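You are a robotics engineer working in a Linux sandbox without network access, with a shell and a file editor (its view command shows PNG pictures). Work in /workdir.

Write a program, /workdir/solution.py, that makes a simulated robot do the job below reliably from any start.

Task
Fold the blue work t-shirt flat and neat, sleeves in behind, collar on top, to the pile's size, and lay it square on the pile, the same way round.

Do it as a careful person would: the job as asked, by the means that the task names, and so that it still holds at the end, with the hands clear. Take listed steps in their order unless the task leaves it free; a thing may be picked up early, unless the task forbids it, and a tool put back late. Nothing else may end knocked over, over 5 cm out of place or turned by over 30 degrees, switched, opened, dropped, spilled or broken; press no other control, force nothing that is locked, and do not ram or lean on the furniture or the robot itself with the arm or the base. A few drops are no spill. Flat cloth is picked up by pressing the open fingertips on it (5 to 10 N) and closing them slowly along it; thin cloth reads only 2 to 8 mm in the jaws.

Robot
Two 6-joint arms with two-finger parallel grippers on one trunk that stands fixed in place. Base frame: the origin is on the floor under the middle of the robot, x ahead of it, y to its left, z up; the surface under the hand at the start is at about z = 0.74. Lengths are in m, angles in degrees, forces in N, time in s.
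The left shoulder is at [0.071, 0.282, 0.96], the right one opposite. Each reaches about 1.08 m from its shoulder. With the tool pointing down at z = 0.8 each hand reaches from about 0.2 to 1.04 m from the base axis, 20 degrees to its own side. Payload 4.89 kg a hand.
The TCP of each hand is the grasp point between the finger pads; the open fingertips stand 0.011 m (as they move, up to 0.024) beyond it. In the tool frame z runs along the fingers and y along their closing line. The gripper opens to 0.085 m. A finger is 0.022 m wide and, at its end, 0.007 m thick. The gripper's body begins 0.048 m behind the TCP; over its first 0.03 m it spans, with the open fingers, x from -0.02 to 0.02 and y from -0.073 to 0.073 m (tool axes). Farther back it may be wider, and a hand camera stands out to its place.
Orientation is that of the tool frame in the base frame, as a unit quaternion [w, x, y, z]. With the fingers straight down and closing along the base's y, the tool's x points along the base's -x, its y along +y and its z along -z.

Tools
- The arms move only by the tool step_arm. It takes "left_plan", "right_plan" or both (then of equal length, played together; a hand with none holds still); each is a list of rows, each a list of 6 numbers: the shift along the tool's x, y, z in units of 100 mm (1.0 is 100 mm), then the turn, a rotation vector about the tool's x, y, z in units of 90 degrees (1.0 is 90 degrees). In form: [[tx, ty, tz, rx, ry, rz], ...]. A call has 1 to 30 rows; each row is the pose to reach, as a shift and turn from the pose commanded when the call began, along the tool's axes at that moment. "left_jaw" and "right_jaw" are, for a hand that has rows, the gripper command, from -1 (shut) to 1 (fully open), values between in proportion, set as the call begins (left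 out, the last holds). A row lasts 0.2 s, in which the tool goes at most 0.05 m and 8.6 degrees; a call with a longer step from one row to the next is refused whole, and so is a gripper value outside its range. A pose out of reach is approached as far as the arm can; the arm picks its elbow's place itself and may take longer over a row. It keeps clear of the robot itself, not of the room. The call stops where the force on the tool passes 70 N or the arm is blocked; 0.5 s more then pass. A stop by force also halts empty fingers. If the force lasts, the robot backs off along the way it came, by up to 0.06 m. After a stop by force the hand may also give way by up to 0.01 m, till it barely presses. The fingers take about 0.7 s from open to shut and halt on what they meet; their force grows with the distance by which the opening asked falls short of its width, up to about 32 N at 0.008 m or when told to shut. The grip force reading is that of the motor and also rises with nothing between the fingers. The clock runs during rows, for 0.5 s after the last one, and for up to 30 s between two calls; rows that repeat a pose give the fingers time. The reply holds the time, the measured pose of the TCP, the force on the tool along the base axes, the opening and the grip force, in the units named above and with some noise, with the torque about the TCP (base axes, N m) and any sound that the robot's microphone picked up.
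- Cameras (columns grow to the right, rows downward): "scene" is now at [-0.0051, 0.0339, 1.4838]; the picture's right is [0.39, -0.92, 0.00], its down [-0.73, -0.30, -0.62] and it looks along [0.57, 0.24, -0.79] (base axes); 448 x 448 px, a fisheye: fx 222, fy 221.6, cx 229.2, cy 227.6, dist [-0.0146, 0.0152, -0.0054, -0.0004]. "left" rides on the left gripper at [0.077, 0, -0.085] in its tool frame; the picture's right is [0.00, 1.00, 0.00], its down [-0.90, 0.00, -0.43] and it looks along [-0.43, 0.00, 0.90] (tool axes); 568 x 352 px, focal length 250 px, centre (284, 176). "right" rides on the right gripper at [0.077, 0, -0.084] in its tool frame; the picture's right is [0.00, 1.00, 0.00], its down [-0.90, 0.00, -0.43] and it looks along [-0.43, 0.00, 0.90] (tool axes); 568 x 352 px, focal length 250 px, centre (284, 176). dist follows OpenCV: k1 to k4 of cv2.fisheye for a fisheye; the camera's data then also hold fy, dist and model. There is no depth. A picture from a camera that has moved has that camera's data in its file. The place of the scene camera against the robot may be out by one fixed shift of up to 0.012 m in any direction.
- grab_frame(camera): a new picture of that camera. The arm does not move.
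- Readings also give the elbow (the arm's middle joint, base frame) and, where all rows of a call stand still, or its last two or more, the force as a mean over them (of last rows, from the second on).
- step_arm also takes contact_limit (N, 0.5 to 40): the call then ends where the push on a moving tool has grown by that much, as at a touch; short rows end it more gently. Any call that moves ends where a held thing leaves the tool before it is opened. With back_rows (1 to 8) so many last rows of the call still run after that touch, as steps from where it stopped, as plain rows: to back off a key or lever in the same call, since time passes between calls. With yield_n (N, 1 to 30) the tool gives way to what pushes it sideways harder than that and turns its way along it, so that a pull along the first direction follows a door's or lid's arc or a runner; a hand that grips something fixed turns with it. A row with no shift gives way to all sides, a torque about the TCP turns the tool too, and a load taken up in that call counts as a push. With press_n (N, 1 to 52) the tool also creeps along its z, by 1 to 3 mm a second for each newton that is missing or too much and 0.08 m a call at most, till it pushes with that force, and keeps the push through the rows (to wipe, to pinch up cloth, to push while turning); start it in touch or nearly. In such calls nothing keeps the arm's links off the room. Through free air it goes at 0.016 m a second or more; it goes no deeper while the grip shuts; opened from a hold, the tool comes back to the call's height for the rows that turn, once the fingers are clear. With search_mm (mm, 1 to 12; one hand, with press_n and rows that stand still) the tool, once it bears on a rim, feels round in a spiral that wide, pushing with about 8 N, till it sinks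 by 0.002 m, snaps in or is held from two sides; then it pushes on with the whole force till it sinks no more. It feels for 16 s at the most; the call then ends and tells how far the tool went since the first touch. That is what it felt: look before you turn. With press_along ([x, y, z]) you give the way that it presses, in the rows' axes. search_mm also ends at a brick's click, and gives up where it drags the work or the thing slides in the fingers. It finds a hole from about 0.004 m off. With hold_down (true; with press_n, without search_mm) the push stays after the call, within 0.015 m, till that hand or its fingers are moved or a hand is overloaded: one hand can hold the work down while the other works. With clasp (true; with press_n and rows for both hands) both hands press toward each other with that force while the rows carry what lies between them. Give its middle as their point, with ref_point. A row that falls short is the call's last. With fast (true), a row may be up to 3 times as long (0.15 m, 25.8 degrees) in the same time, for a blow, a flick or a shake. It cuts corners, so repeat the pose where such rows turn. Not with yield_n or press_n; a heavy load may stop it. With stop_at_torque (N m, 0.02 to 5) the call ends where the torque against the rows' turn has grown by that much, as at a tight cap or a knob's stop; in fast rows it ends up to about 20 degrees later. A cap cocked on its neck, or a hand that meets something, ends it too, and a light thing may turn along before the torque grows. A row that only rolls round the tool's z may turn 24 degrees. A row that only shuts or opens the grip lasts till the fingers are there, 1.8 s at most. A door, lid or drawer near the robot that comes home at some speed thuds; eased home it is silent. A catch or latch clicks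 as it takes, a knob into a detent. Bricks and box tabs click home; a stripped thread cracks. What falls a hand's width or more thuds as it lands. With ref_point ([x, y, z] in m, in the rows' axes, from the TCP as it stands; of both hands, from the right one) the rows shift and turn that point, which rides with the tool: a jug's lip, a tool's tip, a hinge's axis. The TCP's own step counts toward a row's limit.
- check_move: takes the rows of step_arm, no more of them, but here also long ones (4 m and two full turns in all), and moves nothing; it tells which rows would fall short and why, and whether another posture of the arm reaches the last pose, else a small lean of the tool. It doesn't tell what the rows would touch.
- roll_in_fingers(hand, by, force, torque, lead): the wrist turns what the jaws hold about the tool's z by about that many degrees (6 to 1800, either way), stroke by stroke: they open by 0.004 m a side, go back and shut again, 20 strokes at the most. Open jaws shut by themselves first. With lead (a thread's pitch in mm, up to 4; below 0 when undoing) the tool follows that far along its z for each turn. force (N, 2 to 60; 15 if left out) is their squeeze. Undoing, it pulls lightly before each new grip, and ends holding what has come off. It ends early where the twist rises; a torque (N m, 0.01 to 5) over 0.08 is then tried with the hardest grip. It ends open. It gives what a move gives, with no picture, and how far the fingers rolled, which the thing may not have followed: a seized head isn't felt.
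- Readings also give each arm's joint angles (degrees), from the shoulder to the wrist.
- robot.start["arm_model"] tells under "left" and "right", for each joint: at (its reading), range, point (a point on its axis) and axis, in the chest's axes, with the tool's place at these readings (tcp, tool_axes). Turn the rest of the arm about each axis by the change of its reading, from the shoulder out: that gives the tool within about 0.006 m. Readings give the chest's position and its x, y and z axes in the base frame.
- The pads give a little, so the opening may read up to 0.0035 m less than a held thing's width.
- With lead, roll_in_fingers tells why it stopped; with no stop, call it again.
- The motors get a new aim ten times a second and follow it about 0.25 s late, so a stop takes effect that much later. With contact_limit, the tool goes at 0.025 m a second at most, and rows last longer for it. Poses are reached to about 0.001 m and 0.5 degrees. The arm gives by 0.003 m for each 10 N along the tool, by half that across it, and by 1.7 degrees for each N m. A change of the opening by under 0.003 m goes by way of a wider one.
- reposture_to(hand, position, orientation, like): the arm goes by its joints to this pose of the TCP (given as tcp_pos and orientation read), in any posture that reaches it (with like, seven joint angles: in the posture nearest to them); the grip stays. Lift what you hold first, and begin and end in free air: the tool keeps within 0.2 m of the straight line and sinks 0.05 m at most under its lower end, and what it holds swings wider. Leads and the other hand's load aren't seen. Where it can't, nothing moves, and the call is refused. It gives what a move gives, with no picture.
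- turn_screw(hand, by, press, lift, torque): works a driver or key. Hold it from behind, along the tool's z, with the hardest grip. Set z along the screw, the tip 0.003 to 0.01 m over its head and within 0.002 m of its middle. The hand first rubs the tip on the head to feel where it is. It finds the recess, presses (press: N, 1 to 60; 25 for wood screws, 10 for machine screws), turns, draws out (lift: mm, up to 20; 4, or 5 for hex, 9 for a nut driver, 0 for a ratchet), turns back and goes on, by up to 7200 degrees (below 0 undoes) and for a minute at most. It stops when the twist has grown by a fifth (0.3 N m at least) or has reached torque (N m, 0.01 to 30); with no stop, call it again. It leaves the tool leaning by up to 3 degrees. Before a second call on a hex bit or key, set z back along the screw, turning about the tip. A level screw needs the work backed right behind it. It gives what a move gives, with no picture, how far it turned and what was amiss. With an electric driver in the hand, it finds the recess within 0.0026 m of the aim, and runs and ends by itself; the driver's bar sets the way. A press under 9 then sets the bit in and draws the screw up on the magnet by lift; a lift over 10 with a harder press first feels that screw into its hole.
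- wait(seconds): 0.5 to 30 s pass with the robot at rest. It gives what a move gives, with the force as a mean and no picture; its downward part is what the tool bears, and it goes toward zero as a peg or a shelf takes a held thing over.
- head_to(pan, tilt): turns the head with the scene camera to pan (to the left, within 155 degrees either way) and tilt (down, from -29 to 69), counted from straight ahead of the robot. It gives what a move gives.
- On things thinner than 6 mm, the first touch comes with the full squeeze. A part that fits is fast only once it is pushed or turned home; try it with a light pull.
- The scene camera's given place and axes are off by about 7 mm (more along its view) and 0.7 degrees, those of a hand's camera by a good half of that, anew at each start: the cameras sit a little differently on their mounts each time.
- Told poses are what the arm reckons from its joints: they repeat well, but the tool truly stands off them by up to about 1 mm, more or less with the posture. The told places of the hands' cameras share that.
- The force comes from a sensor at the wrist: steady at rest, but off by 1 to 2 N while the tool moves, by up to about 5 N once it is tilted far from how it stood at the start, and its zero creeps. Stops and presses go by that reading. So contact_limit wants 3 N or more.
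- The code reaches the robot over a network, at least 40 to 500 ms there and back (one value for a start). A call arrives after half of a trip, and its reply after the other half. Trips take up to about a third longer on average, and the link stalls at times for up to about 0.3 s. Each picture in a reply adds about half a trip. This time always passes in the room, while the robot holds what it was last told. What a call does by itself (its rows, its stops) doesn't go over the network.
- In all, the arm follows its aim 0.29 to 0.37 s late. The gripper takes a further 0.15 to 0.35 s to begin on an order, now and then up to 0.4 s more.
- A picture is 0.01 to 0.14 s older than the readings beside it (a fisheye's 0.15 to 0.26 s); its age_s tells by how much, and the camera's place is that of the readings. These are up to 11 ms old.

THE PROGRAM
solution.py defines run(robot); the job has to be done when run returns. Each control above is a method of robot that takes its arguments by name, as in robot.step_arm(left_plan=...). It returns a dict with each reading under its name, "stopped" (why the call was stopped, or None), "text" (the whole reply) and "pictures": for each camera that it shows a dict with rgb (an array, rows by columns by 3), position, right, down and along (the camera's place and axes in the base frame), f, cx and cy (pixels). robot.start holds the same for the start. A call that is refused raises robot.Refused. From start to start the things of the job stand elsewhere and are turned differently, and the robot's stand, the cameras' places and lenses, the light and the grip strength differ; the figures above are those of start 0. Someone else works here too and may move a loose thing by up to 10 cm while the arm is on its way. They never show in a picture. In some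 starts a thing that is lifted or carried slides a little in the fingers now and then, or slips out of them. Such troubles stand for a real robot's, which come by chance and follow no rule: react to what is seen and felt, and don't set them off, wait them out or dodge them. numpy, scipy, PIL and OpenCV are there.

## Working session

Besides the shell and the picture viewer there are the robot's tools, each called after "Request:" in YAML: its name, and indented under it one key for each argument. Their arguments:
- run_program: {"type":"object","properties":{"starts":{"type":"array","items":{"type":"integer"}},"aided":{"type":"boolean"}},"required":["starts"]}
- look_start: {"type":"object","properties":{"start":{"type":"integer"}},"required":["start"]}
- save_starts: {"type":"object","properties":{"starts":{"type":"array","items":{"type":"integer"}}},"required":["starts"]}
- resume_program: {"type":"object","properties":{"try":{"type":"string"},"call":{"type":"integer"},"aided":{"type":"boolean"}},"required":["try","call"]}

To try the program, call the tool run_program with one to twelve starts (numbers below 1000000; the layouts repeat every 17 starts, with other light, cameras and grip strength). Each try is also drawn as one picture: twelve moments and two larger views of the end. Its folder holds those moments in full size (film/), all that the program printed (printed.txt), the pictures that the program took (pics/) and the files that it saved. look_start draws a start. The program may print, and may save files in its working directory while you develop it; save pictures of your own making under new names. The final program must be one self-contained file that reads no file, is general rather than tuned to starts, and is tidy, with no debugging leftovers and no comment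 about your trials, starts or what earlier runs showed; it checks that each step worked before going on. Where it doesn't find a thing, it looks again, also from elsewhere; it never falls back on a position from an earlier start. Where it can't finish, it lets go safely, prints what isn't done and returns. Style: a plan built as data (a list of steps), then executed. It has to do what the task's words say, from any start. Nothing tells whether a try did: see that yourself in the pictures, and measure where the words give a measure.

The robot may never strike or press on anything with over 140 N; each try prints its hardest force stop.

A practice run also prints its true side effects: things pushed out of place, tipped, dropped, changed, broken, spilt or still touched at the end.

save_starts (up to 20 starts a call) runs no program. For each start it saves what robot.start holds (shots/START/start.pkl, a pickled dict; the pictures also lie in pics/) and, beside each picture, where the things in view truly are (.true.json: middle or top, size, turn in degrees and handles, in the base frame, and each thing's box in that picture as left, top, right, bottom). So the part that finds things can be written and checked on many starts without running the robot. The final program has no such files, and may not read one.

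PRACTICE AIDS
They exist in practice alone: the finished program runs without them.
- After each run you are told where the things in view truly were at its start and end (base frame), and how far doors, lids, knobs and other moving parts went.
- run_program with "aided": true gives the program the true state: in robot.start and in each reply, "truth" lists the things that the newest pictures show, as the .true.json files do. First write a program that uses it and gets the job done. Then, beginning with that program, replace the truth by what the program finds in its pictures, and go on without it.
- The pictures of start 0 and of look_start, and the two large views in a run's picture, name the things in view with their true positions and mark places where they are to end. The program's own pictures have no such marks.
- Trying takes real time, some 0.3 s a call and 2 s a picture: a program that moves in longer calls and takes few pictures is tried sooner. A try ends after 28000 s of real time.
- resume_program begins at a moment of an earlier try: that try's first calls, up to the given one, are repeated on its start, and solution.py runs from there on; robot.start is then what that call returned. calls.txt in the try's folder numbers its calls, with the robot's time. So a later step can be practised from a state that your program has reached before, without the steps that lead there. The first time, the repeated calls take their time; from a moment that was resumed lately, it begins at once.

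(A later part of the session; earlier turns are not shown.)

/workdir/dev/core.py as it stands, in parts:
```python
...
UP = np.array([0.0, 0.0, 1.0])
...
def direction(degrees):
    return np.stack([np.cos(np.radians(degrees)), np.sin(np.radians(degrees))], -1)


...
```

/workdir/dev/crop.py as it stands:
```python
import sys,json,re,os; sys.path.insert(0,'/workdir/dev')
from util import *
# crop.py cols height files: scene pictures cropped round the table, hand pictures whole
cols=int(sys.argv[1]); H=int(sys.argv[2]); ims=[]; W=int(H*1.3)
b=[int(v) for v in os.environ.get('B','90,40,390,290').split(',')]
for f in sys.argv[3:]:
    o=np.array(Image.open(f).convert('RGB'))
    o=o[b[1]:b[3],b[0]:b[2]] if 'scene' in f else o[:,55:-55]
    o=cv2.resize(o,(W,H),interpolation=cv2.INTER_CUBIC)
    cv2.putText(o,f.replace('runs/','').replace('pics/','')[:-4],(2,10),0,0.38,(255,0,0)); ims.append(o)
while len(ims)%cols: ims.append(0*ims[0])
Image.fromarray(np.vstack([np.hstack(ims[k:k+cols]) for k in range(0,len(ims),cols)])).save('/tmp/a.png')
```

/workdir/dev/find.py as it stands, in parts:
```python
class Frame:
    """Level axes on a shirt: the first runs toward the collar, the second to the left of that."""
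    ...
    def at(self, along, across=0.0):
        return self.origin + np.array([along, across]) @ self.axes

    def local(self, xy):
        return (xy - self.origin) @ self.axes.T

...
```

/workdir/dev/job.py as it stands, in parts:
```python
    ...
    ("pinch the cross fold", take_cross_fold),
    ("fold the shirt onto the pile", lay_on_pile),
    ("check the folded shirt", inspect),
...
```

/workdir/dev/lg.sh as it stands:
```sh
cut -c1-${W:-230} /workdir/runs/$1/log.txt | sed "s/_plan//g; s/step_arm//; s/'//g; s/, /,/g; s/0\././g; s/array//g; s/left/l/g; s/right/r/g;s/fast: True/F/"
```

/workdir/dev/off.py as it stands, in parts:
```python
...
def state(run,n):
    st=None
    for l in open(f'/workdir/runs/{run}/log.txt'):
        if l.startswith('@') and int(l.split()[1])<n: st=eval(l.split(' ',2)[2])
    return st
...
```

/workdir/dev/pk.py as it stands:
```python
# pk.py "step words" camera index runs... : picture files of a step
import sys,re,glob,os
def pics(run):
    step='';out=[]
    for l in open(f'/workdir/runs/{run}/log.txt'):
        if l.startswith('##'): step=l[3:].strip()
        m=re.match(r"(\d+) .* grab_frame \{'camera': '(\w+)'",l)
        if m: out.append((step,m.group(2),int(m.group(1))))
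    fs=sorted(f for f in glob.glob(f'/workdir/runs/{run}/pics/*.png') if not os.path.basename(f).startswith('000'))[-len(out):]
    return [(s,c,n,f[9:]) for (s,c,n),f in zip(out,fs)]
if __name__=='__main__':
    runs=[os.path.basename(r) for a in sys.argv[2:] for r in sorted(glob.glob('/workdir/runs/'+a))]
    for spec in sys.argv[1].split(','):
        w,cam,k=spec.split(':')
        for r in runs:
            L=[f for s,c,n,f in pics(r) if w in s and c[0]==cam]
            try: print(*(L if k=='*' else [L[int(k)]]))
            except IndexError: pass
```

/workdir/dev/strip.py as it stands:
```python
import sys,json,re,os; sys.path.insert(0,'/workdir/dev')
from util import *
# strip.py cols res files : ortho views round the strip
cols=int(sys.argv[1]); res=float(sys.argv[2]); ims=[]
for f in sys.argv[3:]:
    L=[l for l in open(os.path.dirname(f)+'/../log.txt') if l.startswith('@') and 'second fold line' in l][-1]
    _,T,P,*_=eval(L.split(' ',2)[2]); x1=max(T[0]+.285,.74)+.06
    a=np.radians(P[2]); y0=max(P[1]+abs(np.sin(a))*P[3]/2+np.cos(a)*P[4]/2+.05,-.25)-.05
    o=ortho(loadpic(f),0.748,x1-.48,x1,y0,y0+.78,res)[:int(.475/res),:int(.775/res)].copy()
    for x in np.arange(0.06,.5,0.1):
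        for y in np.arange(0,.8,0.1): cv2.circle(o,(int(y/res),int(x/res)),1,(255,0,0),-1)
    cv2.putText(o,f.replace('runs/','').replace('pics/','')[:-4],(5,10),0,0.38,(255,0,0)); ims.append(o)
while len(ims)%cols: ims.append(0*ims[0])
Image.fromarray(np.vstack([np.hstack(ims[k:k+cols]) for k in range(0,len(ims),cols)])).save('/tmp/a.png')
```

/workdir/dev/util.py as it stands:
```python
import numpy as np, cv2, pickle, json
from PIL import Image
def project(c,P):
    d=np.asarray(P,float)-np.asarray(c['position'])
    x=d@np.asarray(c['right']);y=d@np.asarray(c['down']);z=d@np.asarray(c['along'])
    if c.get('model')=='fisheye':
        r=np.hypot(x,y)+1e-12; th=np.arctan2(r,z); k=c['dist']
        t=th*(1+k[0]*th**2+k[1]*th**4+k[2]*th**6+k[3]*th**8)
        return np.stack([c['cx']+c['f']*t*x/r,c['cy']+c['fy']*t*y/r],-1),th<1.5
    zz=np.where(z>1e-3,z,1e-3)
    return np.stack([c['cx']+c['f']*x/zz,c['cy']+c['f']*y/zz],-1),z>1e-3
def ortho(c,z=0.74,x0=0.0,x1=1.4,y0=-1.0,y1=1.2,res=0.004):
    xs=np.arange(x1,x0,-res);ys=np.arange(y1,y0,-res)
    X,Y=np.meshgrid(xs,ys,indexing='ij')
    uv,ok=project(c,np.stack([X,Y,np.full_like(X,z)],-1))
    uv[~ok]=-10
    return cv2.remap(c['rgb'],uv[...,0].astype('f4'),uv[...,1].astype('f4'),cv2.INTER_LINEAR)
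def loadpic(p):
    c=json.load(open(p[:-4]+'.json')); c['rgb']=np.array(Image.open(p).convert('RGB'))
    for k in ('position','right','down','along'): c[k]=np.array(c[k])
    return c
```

View /tmp/a.png

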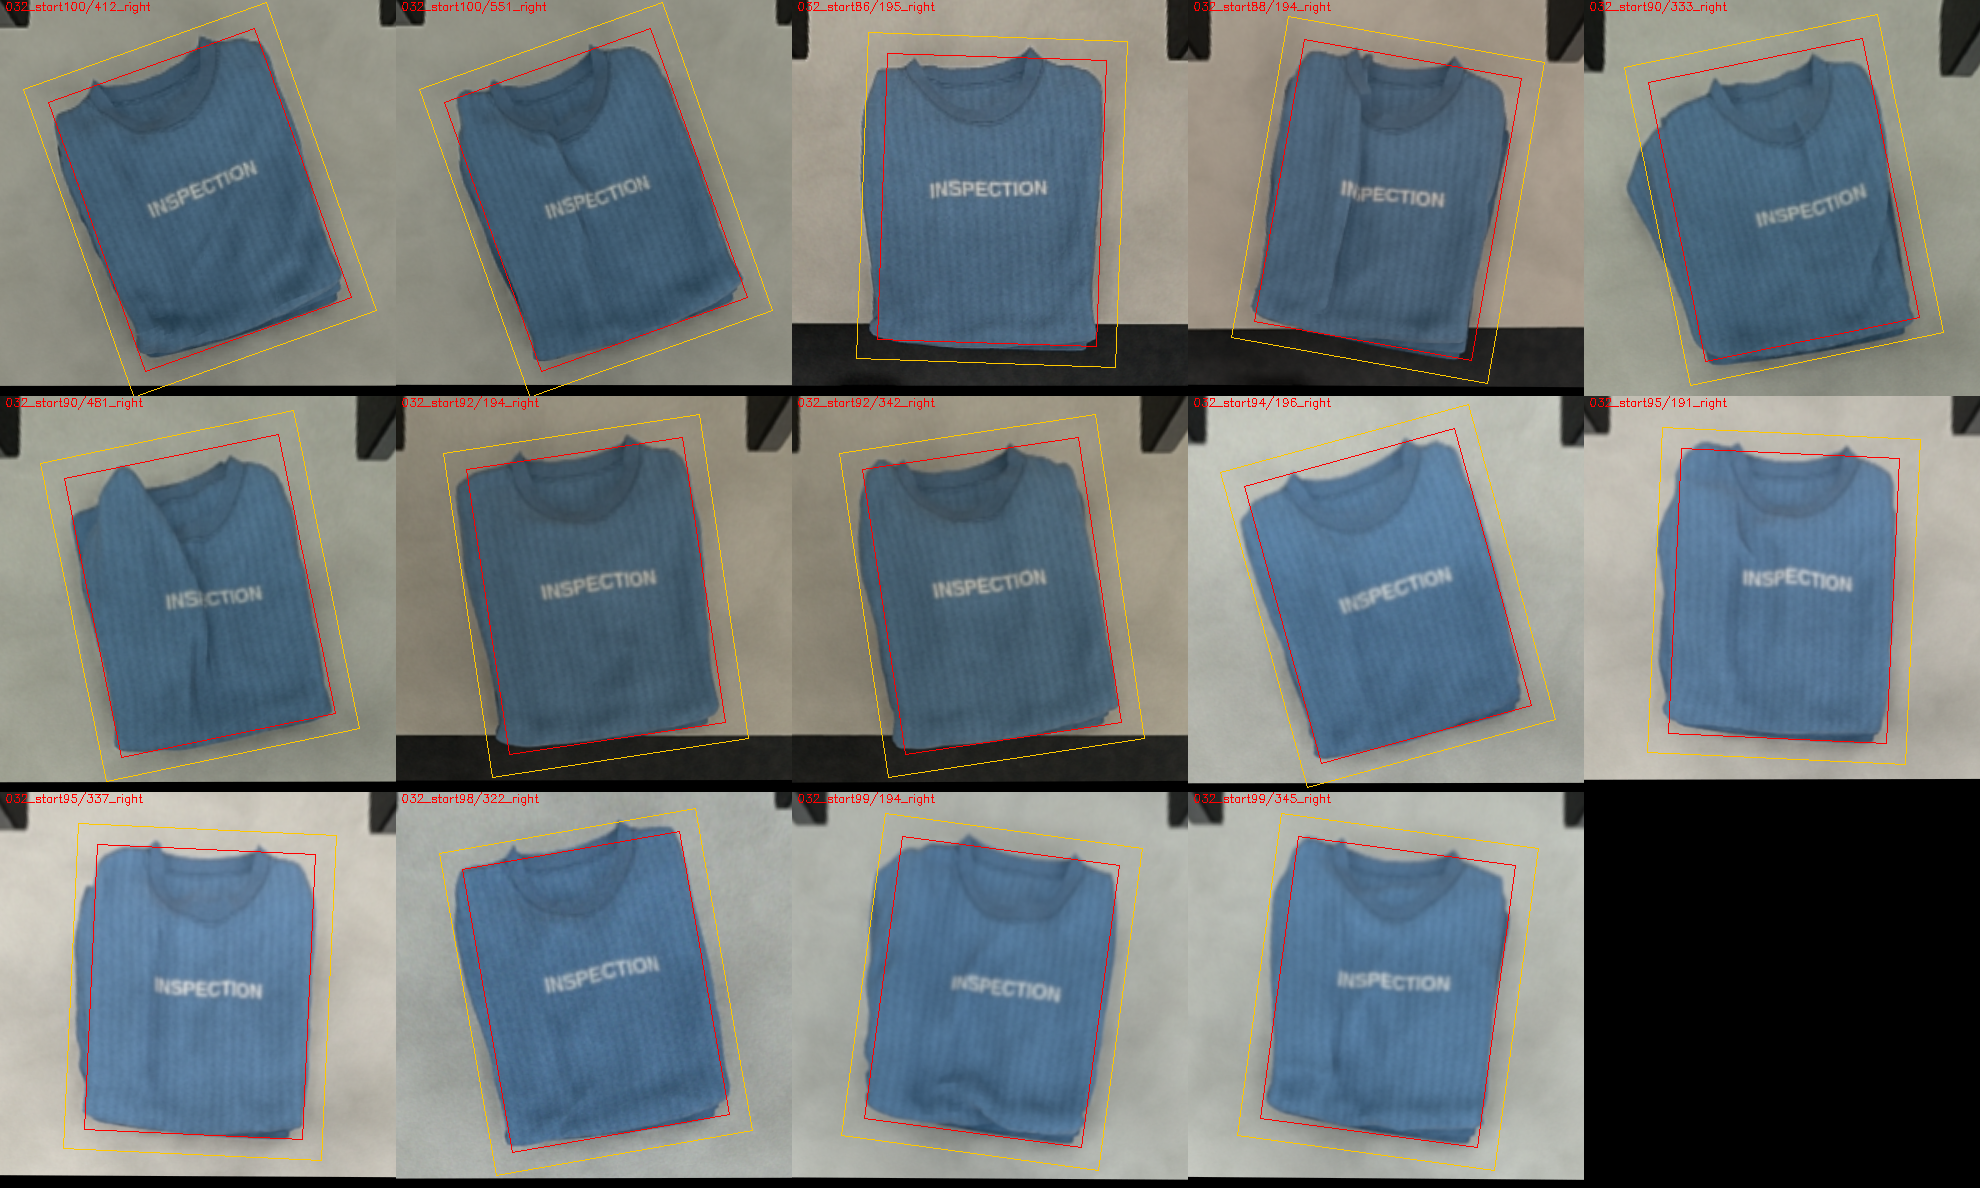

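```bash
cd /workdir; rm -f /tmp/a.png; pk(){ python3 dev/pk.py "$@"; }; cat > dev/hangv.py <<'E'
# hanging strip, zoomed, from the scene camera
import sys; sys.path.insert(0,'/workdir/dev')
from off import *
import util
ims=[]
for r in sorted(sum([glob.glob('/workdir/runs/'+p) for p in sys.argv[1].split()],[])):
    r=os.path.basename(r); log=open(f'/workdir/runs/{r}/log.txt').read().split('\n'); L=pics(r)
    for i,(s,c,n,f) in enumerate(L):
        if 'onto the pile' in s and 'onto the pile' not in L[i-1][0] and 'onto the pile' in L[i+1][0]:
            k=[q for q,l in enumerate(log) if l.startswith(f'{n-1} [')][0]
            P=[np.array(eval(m)) for m in re.findall(r' [lr]:(\[[^\]]*\])',log[k])]; F=re.findall(r' F(\[[^\]]*\])',log[k])
            print(r[9:],[l for l in log[k-4:k] if l.startswith('TILT')][0][5:],np.round(P[0]-P[1],3),*F)
            m=(P[0]+P[1])/2; a=state(r,n)[2][2]; e=np.r_[direction(a+90),0]
            g=np.stack(np.meshgrid(np.arange(.12,-.45,-.0015),np.arange(.24,-.24,-.0015),indexing='ij'),-1)
            cam=loadpic('/workdir/'+f); uv=util.project(cam,m+g[...,:1]*UP+g[...,1:]*e)[0].astype('f4')
            im=np.clip(cv2.remap(cam['rgb'],uv,None,cv2.INTER_CUBIC)*1.4,0,255).astype('u1'); cv2.putText(im,r[9:],(2,14),0,.5,(255,0,0))
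            for y in (-.138,.138): im[::4,int((.24+y)/.0015)]=(255,0,0)
            ims.append(im)
while len(ims)%5: ims.append(0*ims[0])
Image.fromarray(np.vstack([np.hstack(ims[k:k+5]) for k in range(0,len(ims),5)])).save('/tmp/a.png')
E
python3 dev/strip.py 4 0.0017 $(pk "pinch the cross:l:*" "032_*" | tr ' ' '\n' | awk 'NF && (++n%2)'); cp /tmp/a.png /tmp/b.png; python3 dev/hangv.py "032_*"
```

```text
100 0 [-1. 35. -0.] [179.  -0.   0.] [-1. 46. -0.] [177.  -6.  30.] [-79.  45. -34.] [107.  31.  18.] [-76.  24. -29.] [109.  19.   7.] [-0.051  0.142 -0.001] [0.4, -0.6, 1.9] [-1.2, -0.6, -0.8]
100 0 [-1. 35. -1.] [179.  -0.   0.] [-1. 46. -1.] [177.  -6.  30.] [-79.  45. -33.] [107.  31.  18.] [-76.  24. -29.] [109.  19.   7.] [-0.05   0.142 -0.001] [1.6, -0.6, 1.2] [-0.9, 0.0, -1.2]
86 0 [ 0. 35.  0.] [180.  -0.  -0.] [ 0. 46.  0.] [179.  -7.  15.] [-101.   35.  -48.] [86. 35.  5.] [-103.   29.  -38.] [88. 20. -1.] [ 0.004  0.154 -0.003] [-2.2, -1.4, 0.8] [-1.5, 0.2, -2.0]
88 0 [-1. 35. -0.] [179.  -0.   0.] [-1. 46. -0.] [178.  -7.  20.] [-112.   36.  -55.] [77. 36. -0.] [-112.   23.  -42.] [80. 20. -4.] [ 0.022  0.145 -0.008] [-1.5, 4.2, 1.9] [-2.1, -0.1, -0.3]
90 0 [-0. 35. -0.] [180.  -0.   0.] [-0. 46. -0.] [178.  -7.  30.] [-87.  40. -39.] [99. 33. 13.] [-89.  33. -30.] [101.  10.   2.] [-0.032  0.151  0.001] [0.2, -0.7, -3.0] [0.9, 1.6, -1.2]
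90 0 [-0. 35. -0.] [180.  -0.   0.] [-0. 46. -0.] [178.  -6.  30.] [-87.  41. -39.] [99. 33. 13.] [-90.  37. -30.] [102.  15.   3.] [-0.032  0.145 -0.002] [0.2, -0.6, -3.0] [1.1, 1.4, -0.3]
92 0 [ 0. 35.  0.] [180.   8.   7.] [ 0. 46.  0.] [177.   1.  31.] [-92.  43. -41.] [93. 41.  4.] [-93.  35. -32.] [95. 42. -2.] [-0.028  0.148 -0.007] [-0.7, 2.3, -1.4] [0.1, -0.9, 0.2]
92 0 [ 0. 35.  0.] [180.  10.   0.] [ 0. 46.  0.] [175.   4.  34.] [-91.  43. -41.] [93. 35.  1.] [-93.  35. -32.] [95. 36. -5.] [-0.026  0.146 -0.007] [0.0, 1.5, -1.8] [-0.6, -0.9, 0.0]
94 0.001 [-1. 35. -1.] [179.  10.  -0.] [-1. 46. -1.] [174.   5.  29.] [-85.  52. -35.] [101.  34.   5.] [-85.  39. -28.] [103.  36.  -1.] [-0.043  0.142 -0.002] [1.5, -3.4, -1.9] [0.4, 3.1, 2.4]
95 0 [-0. 35. -0.] [180.  -0.   0.] [-0. 46. -0.] [178.  -6.  30.] [-102.   29.  -49.] [84. 35.  4.] [-105.   28.  -39.] [86. 10. -1.] [ 0.008  0.149 -0.003] [-1.3, -0.4, -3.0] [-1.4, -1.8, -0.8]
95 0 [-1. 35. -1.] [179.  -0.   0.] [-1. 46. -1.] [177.  -5.  35.] [-101.   30.  -48.] [85. 35.  4.] [-104.   29.  -38.] [87. 10. -0.] [ 0.008  0.145 -0.003] [-1.6, -1.1, -2.5] [-1.0, -0.9, 0.0]
98 0.002 [-1. 35. -1.] [179.  -0.   0.] [-1. 46. -1.] [177.  -6.  35.] [-92.  53. -39.] [98. 33. 12.] [-91.  36. -31.] [100.  34.   6.] [-0.033  0.153 -0.004] [-0.2, 0.8, 2.0] [-0.3, 0.8, -1.7]
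99 0 [-1. 35. -1.] [179.  -0.   0.] [-1. 46. -1.] [178.  -7.  15.] [-110.   38.  -53.] [79. 36.  1.] [-110.   25.  -41.] [82. 15. -2.] [ 0.016  0.152 -0.002] [-1.3, -1.3, -0.8] [-2.2, 1.7, -2.2]
99 0 [-1. 35. -0.] [179.  -0.   0.] [-1. 46. -0.] [179.  -7.  10.] [-111.   38.  -53.] [79. 36.  1.] [-110.   25.  -41.] [82. 15. -2.] [ 0.016  0.152 -0.003] [-0.7, 0.2, -1.4] [-2.4, 0.3, -2.7]
```

View /tmp/a.png

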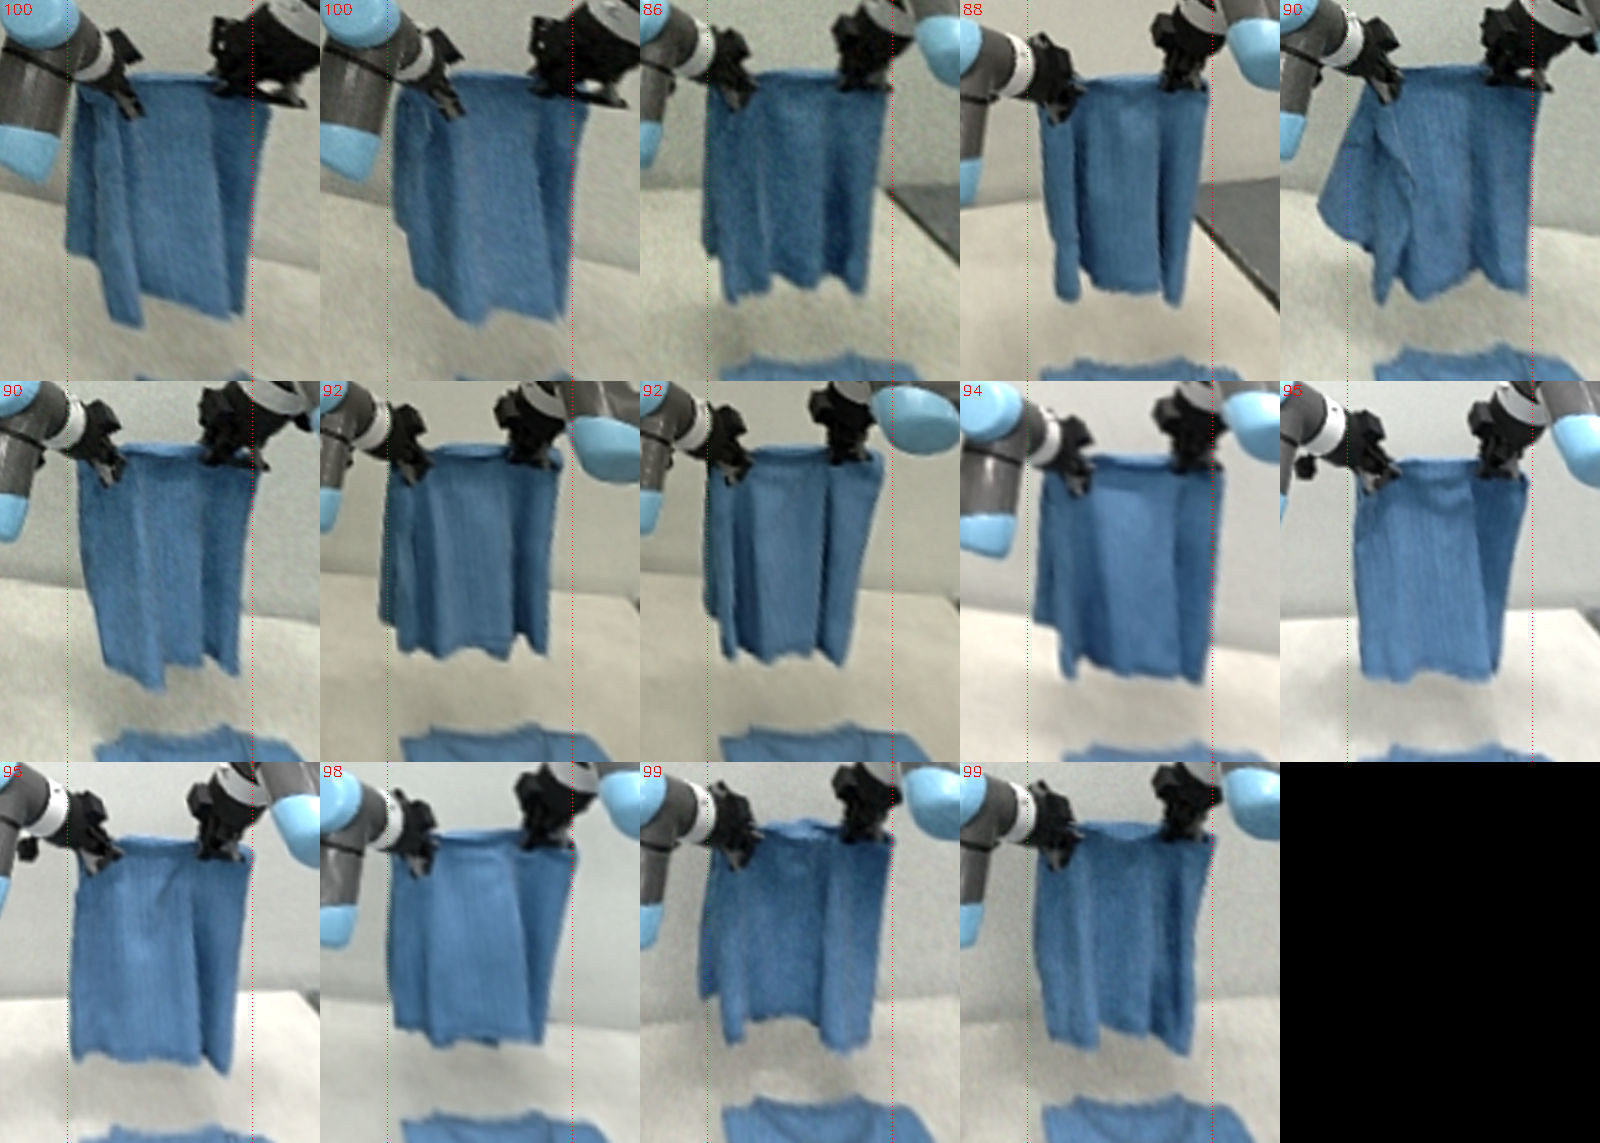

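View /tmp/b.png

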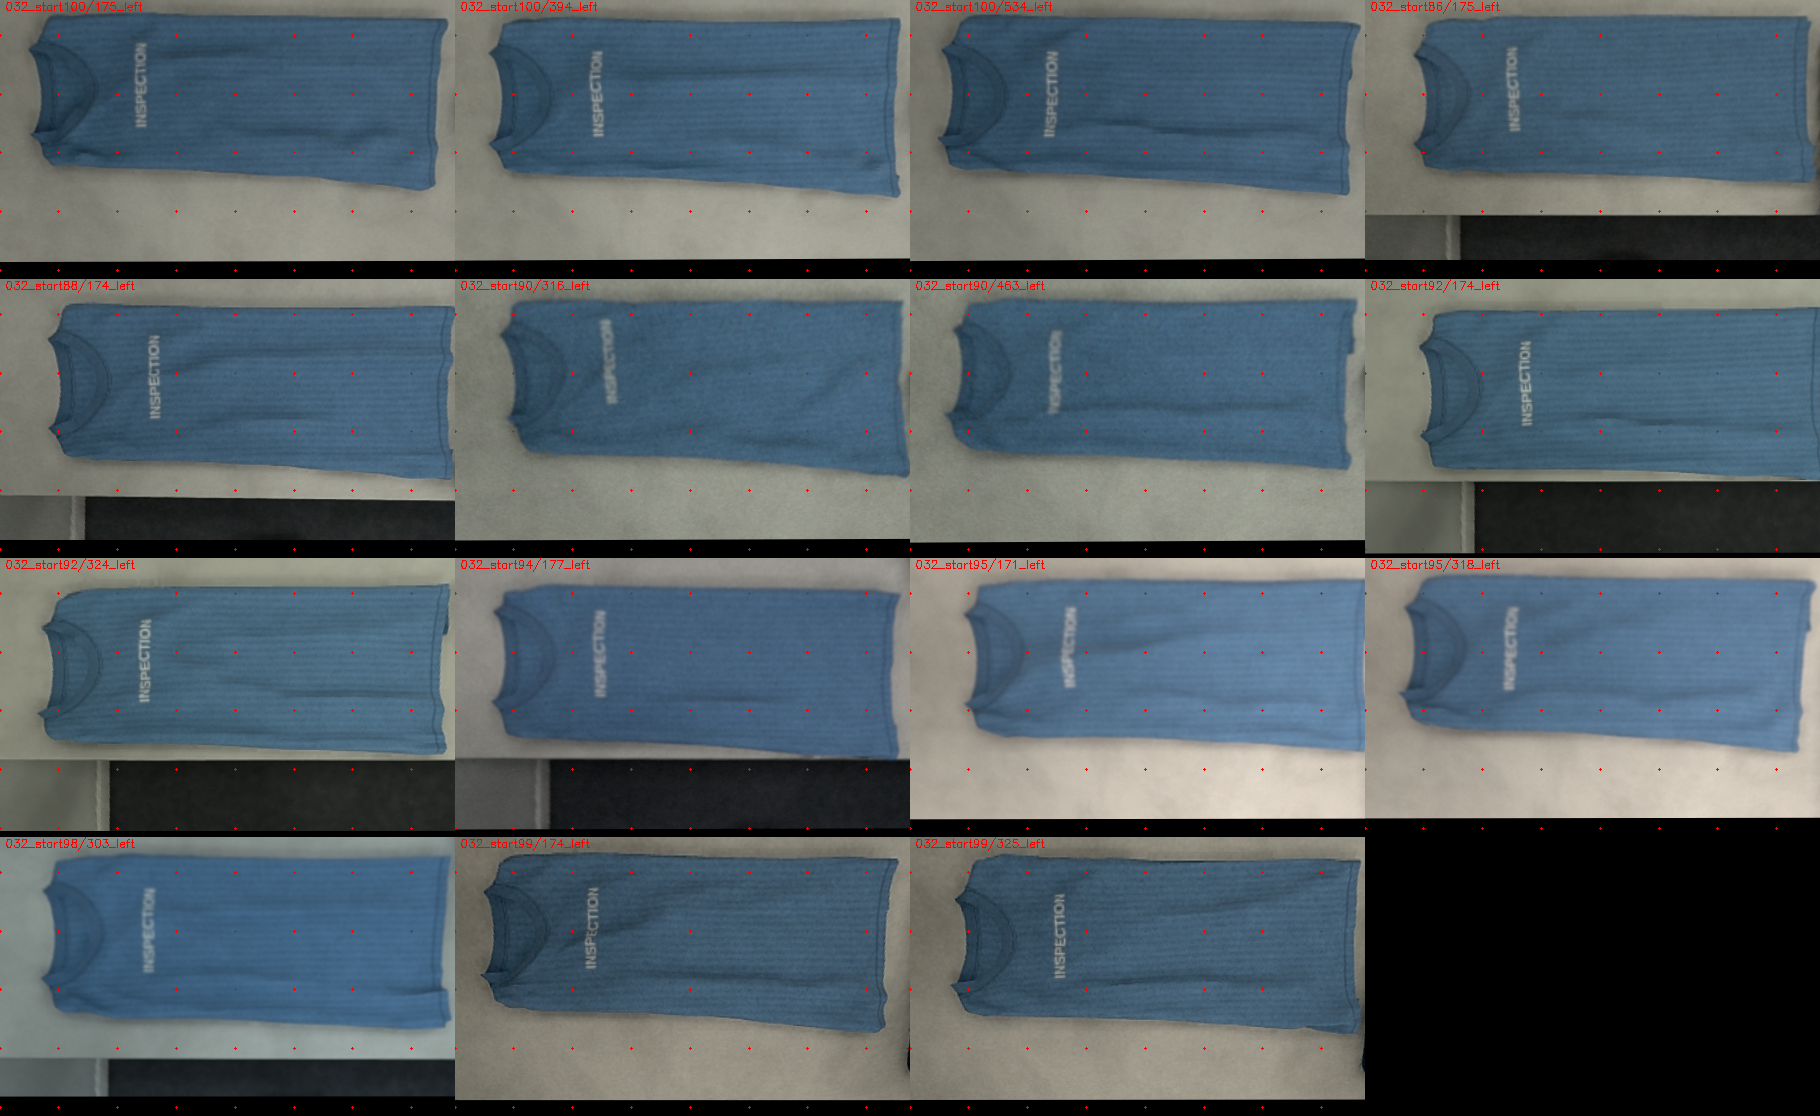

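```bash
cd /workdir; cat > dev/tru.py <<'E'
# truth of the landed shirt in the pile's frame (aided runs)
import sys; sys.path.insert(0,'/workdir/dev')
from off import *
for r in sorted(sum([glob.glob('/workdir/runs/'+p) for p in sys.argv[1].split()],[])):
    log=open(r+'/log.txt').read().split('\n'); r=os.path.basename(r)
    for k,l in enumerate(log):
        if l.startswith('FINAL'):
            n=int(log[k-1].split()[0]); P=state(r,n)[2]; F=Frame(P[:2],P[2]); F=Frame(F.at(.006,.004),P[2])
            own,neck,op,top,co=eval(log[k-1][log[k-1].index('([['):])
            C=F.local(np.array(co)[:,:2])*1000
            print(r[9:],'top',round(top-.78,3),'open',op,'neck',(F.local(neck[:2])*1000).round(),'corners',C.round().astype(int).tolist(),'own',(F.local(np.array(own)[:,:2])*1000).round().astype(int).tolist())
E
python3 dev/tru.py "032_*"; rm -f /tmp/a.png; pk(){ python3 dev/pk.py "$@"; }; B=60,10,400,290 python3 dev/crop.py 9 185 $(pk "by the collar:l:0,hang out:s:1,from its collar:r:0,from its collar:r:-1" 032_start86 032_start94 032_start88 032_start101 032_start99 032_start92 032_start95 032_start90 032_start100)  $(pk "from its collar:s:0" 032_start86 032_start94)  $(pk "free hem:s:0" 032_start88 032_start101 032_start99 032_start92 032_start95 032_start90 032_start100) $(pk "by its hem:s:0" 032_start88 032_start101) $(pk "free hem:l:0" 032_start88 032_start101 032_start99 032_start92 032_start95 032_start90 032_start100)
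```

```text
100 top 0.052 open 0.28 neck [166.  -2.] corners [[160, -142], [145, 138], [-165, 126], [-152, -130]] own [[141, 132], [109, -20], [82, -3], [62, -1]]
100 top 0.042 open 0.28 neck [163.  10.] corners [[143, -127], [157, 116], [-167, 136], [-164, -131]] own [[116, 79], [141, -37], [47, -11], [65, -21]]
86 top 0.054 open 0.3 neck [174.  29.] corners [[175, -117], [157, 143], [-166, 132], [-165, -138]] own [[114, 111], [130, -25], [89, 16], [75, 6]]
88 top 0.041 open 0.28 neck [174.  11.] corners [[144, 136], [-167, 125], [-160, -129], [163, -130]] own [[144, 136], [141, -32], [68, 5], [38, -41]]
90 top 0.041 open 0.3 neck [176. -12.] corners [[165, -139], [86, 198], [-152, 124], [-164, -138]] own [[157, 104], [113, -25], [96, 25], [92, 123]]
90 top 0.049 open 0.26 neck [150.  -2.] corners [[136, -130], [153, 77], [-164, 134], [-175, -140]] own [[91, 63], [144, -38], [26, 0], [82, 31]]
92 top 0.039 open 0.3 neck [179.  -7.] corners [[161, -148], [155, 142], [-168, 128], [-172, -138]] own [[123, 87], [120, -37], [73, -3], [83, -4]]
92 top 0.041 open 0.29 neck [166.  14.] corners [[151, -133], [162, 118], [-173, 133], [-163, -145]] own [[110, 82], [136, -63], [68, -9], [64, 12]]
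94 top 0.042 open 0.29 neck [163.  -5.] corners [[158, -136], [137, 148], [-176, 126], [-168, -122]] own [[138, 96], [139, -38], [47, 14], [53, -25]]
95 top 0.043 open 0.29 neck [168.   3.] corners [[146, 129], [-172, 128], [-170, -136], [160, -130]] own [[96, 105], [127, -48], [66, -16], [83, 39]]
95 top 0.043 open 0.29 neck [168.   3.] corners [[152, -126], [122, 150], [-162, 132], [-172, -137]] own [[118, 123], [149, -87], [45, -21], [57, 10]]
98 top 0.04 open 0.3 neck [178.  -2.] corners [[172, -135], [152, 137], [-174, 131], [-162, -146]] own [[109, 110], [119, -36], [65, 1], [75, 32]]
99 top 0.042 open 0.3 neck [177. -15.] corners [[158, 123], [-166, 129], [-169, -130], [158, -132]] own [[112, 117], [142, -102], [55, -32], [99, 67]]
99 top 0.044 open 0.28 neck [167.  14.] corners [[145, 134], [-162, 124], [-155, -143], [154, -126]] own [[116, 112], [141, -65], [65, -7], [78, 5]]
```

View /tmp/a.png

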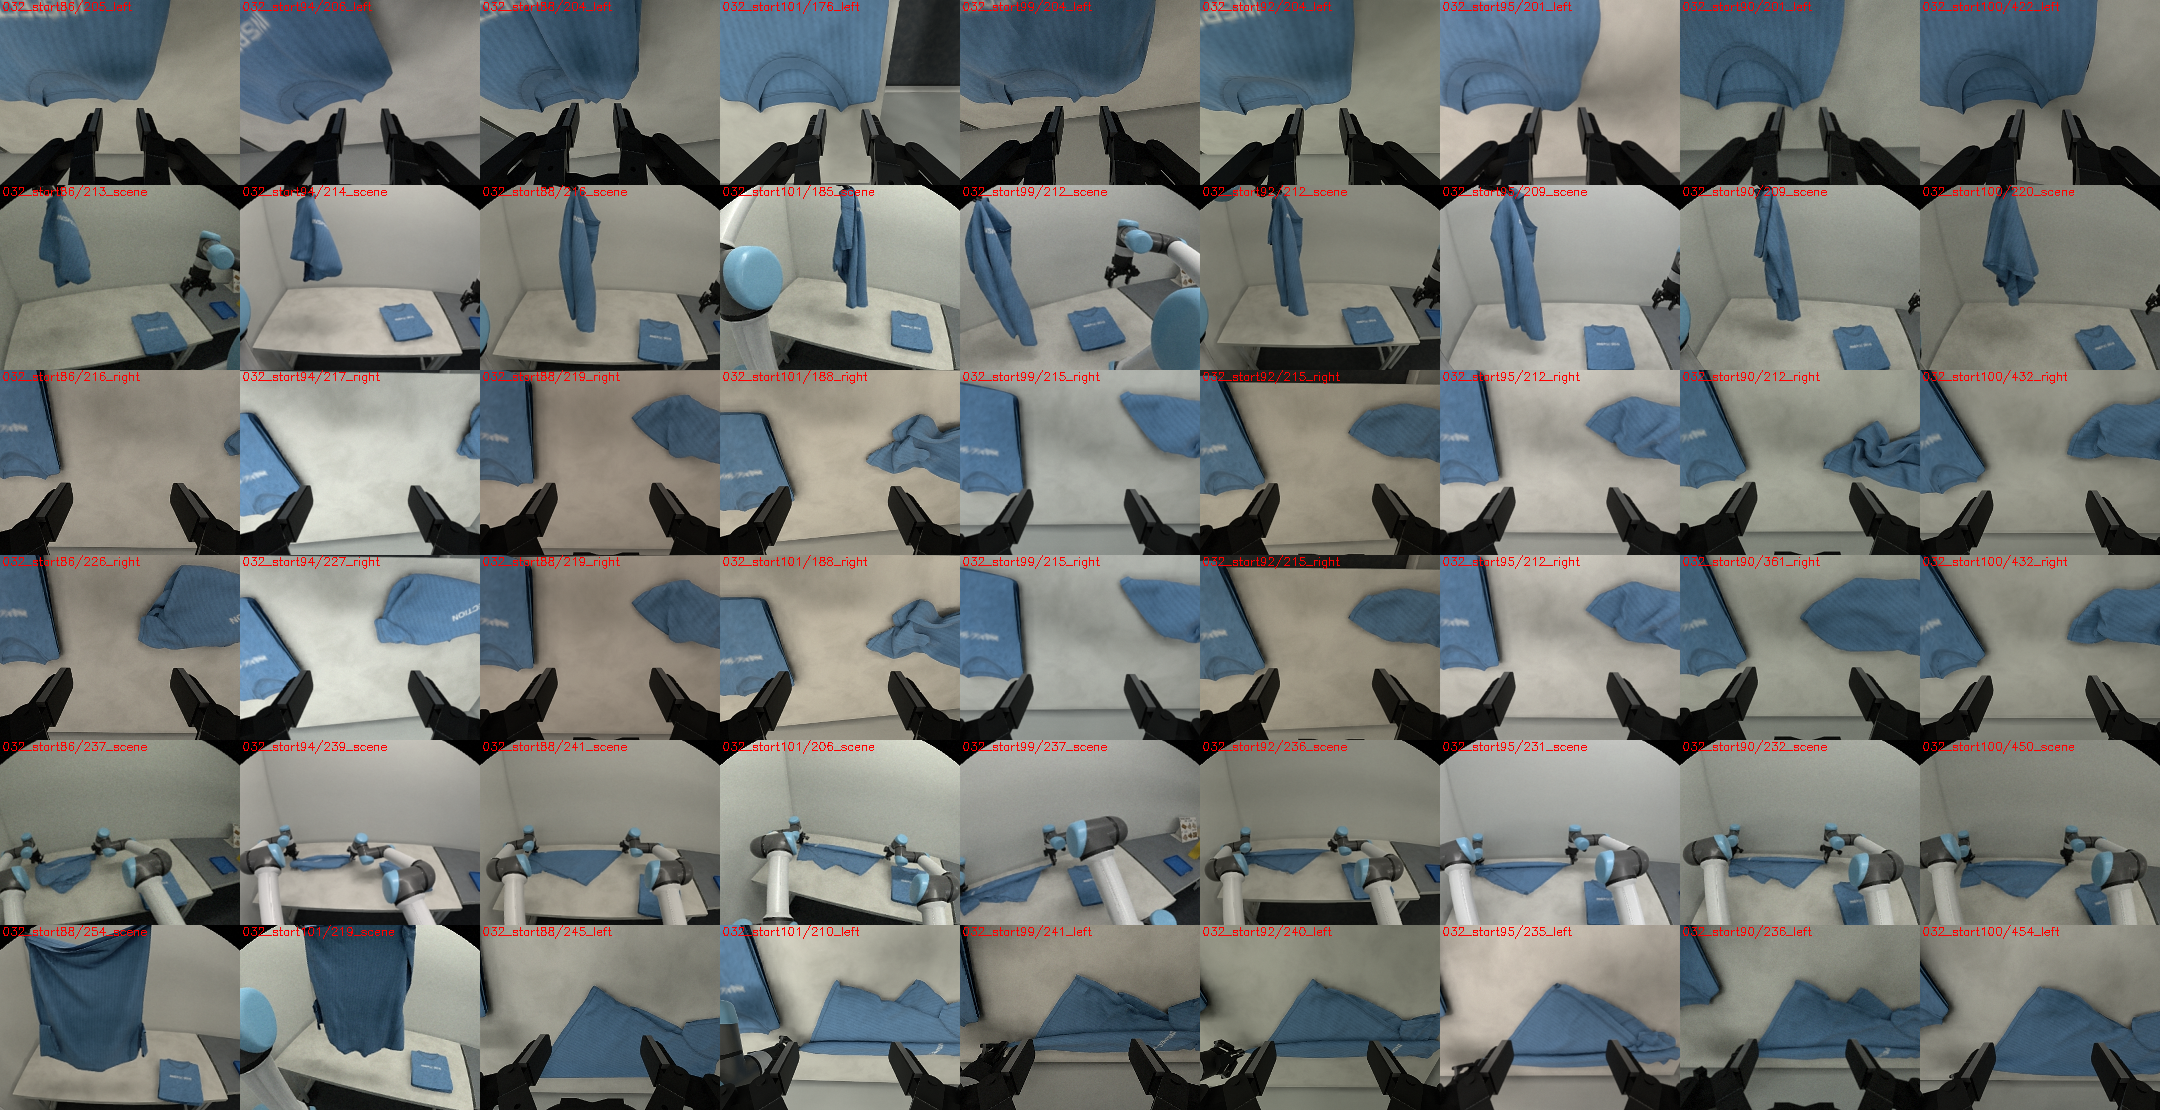

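```bash
cd /workdir; for r in 88 101 99 92 95 90 100; do echo == $r; W=230 sh dev/lg.sh 032_start$r | sed -n '/## shake the shirt/,/## l/p' | grep -E "r: 1,l: 1|l: 1,r: 1|: 9" | python3 -c "
import sys,re,numpy as np
for l in sys.stdin:
    P=[np.array(eval(m)) for m in re.findall(r' [lr]:(\[[^\]]*\])',l)]; F=[eval(m) for m in re.findall(r' F(\[[^\]]*\])',l)]
    print(round(np.linalg.norm(P[0]-P[1]),3),round((F[1][1]-F[0][1])/2,1),end=' | ')
print()"; done; python3 - <<'E'
import glob,numpy as np
for r in sorted(glob.glob('/workdir/runs/032*')):
    log=open(r+'/log.txt').read().split('\n')
    for k,l in enumerate(log):
        if l.startswith('STRIP'):
            own,neck,op,top,co=eval(log[k-1][log[k-1].index('([['):]); co=np.array(co); h=co[np.argsort(co[:,1])[:2],0]
            print(r[-3:],'hem edges',np.sort(h),'A in',round(own[0][0]-h.min(),3),'B in',round(h.max()-own[1][0],3),'top',round(top-.74,3))
E
rm -f /tmp/a.png; cat > /tmp/l.py <<'E'
import sys; sys.path.insert(0,'/workdir/dev')
from pk import pics
for r in sys.argv[1:]:
    L=pics(r); k=[i for i,p in enumerate(L) if 'see how' in p[0]][-1]
    print(*[f for s,c,n,f in L[k:] if 'pile' not in s][:18])
E
B=60,10,400,290 python3 dev/crop.py 9 185 $(python3 /tmp/l.py 032_start86 032_start88 032_start94 032_start101)
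```

```text
== 88
0.381 -1.1 | 0.413 -0.6 | 0.439 -0.6 | 0.464 -0.1 | 0.483 1.4 | 
== 101
0.378 4.2 | 
== 99
0.385 0.8 | 0.416 0.8 | 0.446 1.6 | 0.469 3.7 | 0.469 3.5 | 
== 92
0.377 -1.1 | 0.409 -0.9 | 0.438 0.1 | 0.455 1.4 | 0.456 1.2 | 
== 95
0.377 -0.1 | 0.409 0.4 | 0.435 0.3 | 0.46 2.0 | 0.46 1.2 | 
== 90
0.382 2.0 | 0.398 5.1 | 0.399 5.4 | 0.382 0.4 | 0.414 0.8 | 0.441 0.9 | 0.466 2.4 | 0.466 2.2 | 
== 100
0.378 -0.9 | 0.41 -0.2 | 0.434 0.5 | 0.45 1.4 | 0.45 1.5 | 
100 hem edges [0.486 0.769] A in 0.043 B in 0.06 top 0.031
100 hem edges [0.466 0.769] A in 0.038 B in 0.114 top 0.028
100 hem edges [0.472 0.756] A in 0.066 B in 0.088 top 0.025
t86 hem edges [0.487 0.775] A in 0.047 B in 0.112 top 0.028
t88 hem edges [0.467 0.76 ] A in 0.039 B in 0.11 top 0.024
t90 hem edges [0.462 0.766] A in 0.011 B in 0.137 top 0.03
t90 hem edges [0.476 0.767] A in 0.066 B in 0.088 top 0.031
t92 hem edges [0.53  0.825] A in 0.048 B in 0.115 top 0.025
t92 hem edges [0.539 0.82 ] A in 0.057 B in 0.064 top 0.028
t94 hem edges [0.479 0.76 ] A in 0.047 B in 0.104 top 0.025
t95 hem edges [0.477 0.768] A in 0.037 B in 0.088 top 0.033
t95 hem edges [0.472 0.762] A in 0.053 B in 0.07 top 0.027
t98 hem edges [0.483 0.772] A in 0.039 B in 0.106 top 0.028
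t99 hem edges [0.481 0.765] A in 0.039 B in 0.051 top 0.028
t99 hem edges [0.473 0.767] A in 0.035 B in 0.087 top 0.026
```

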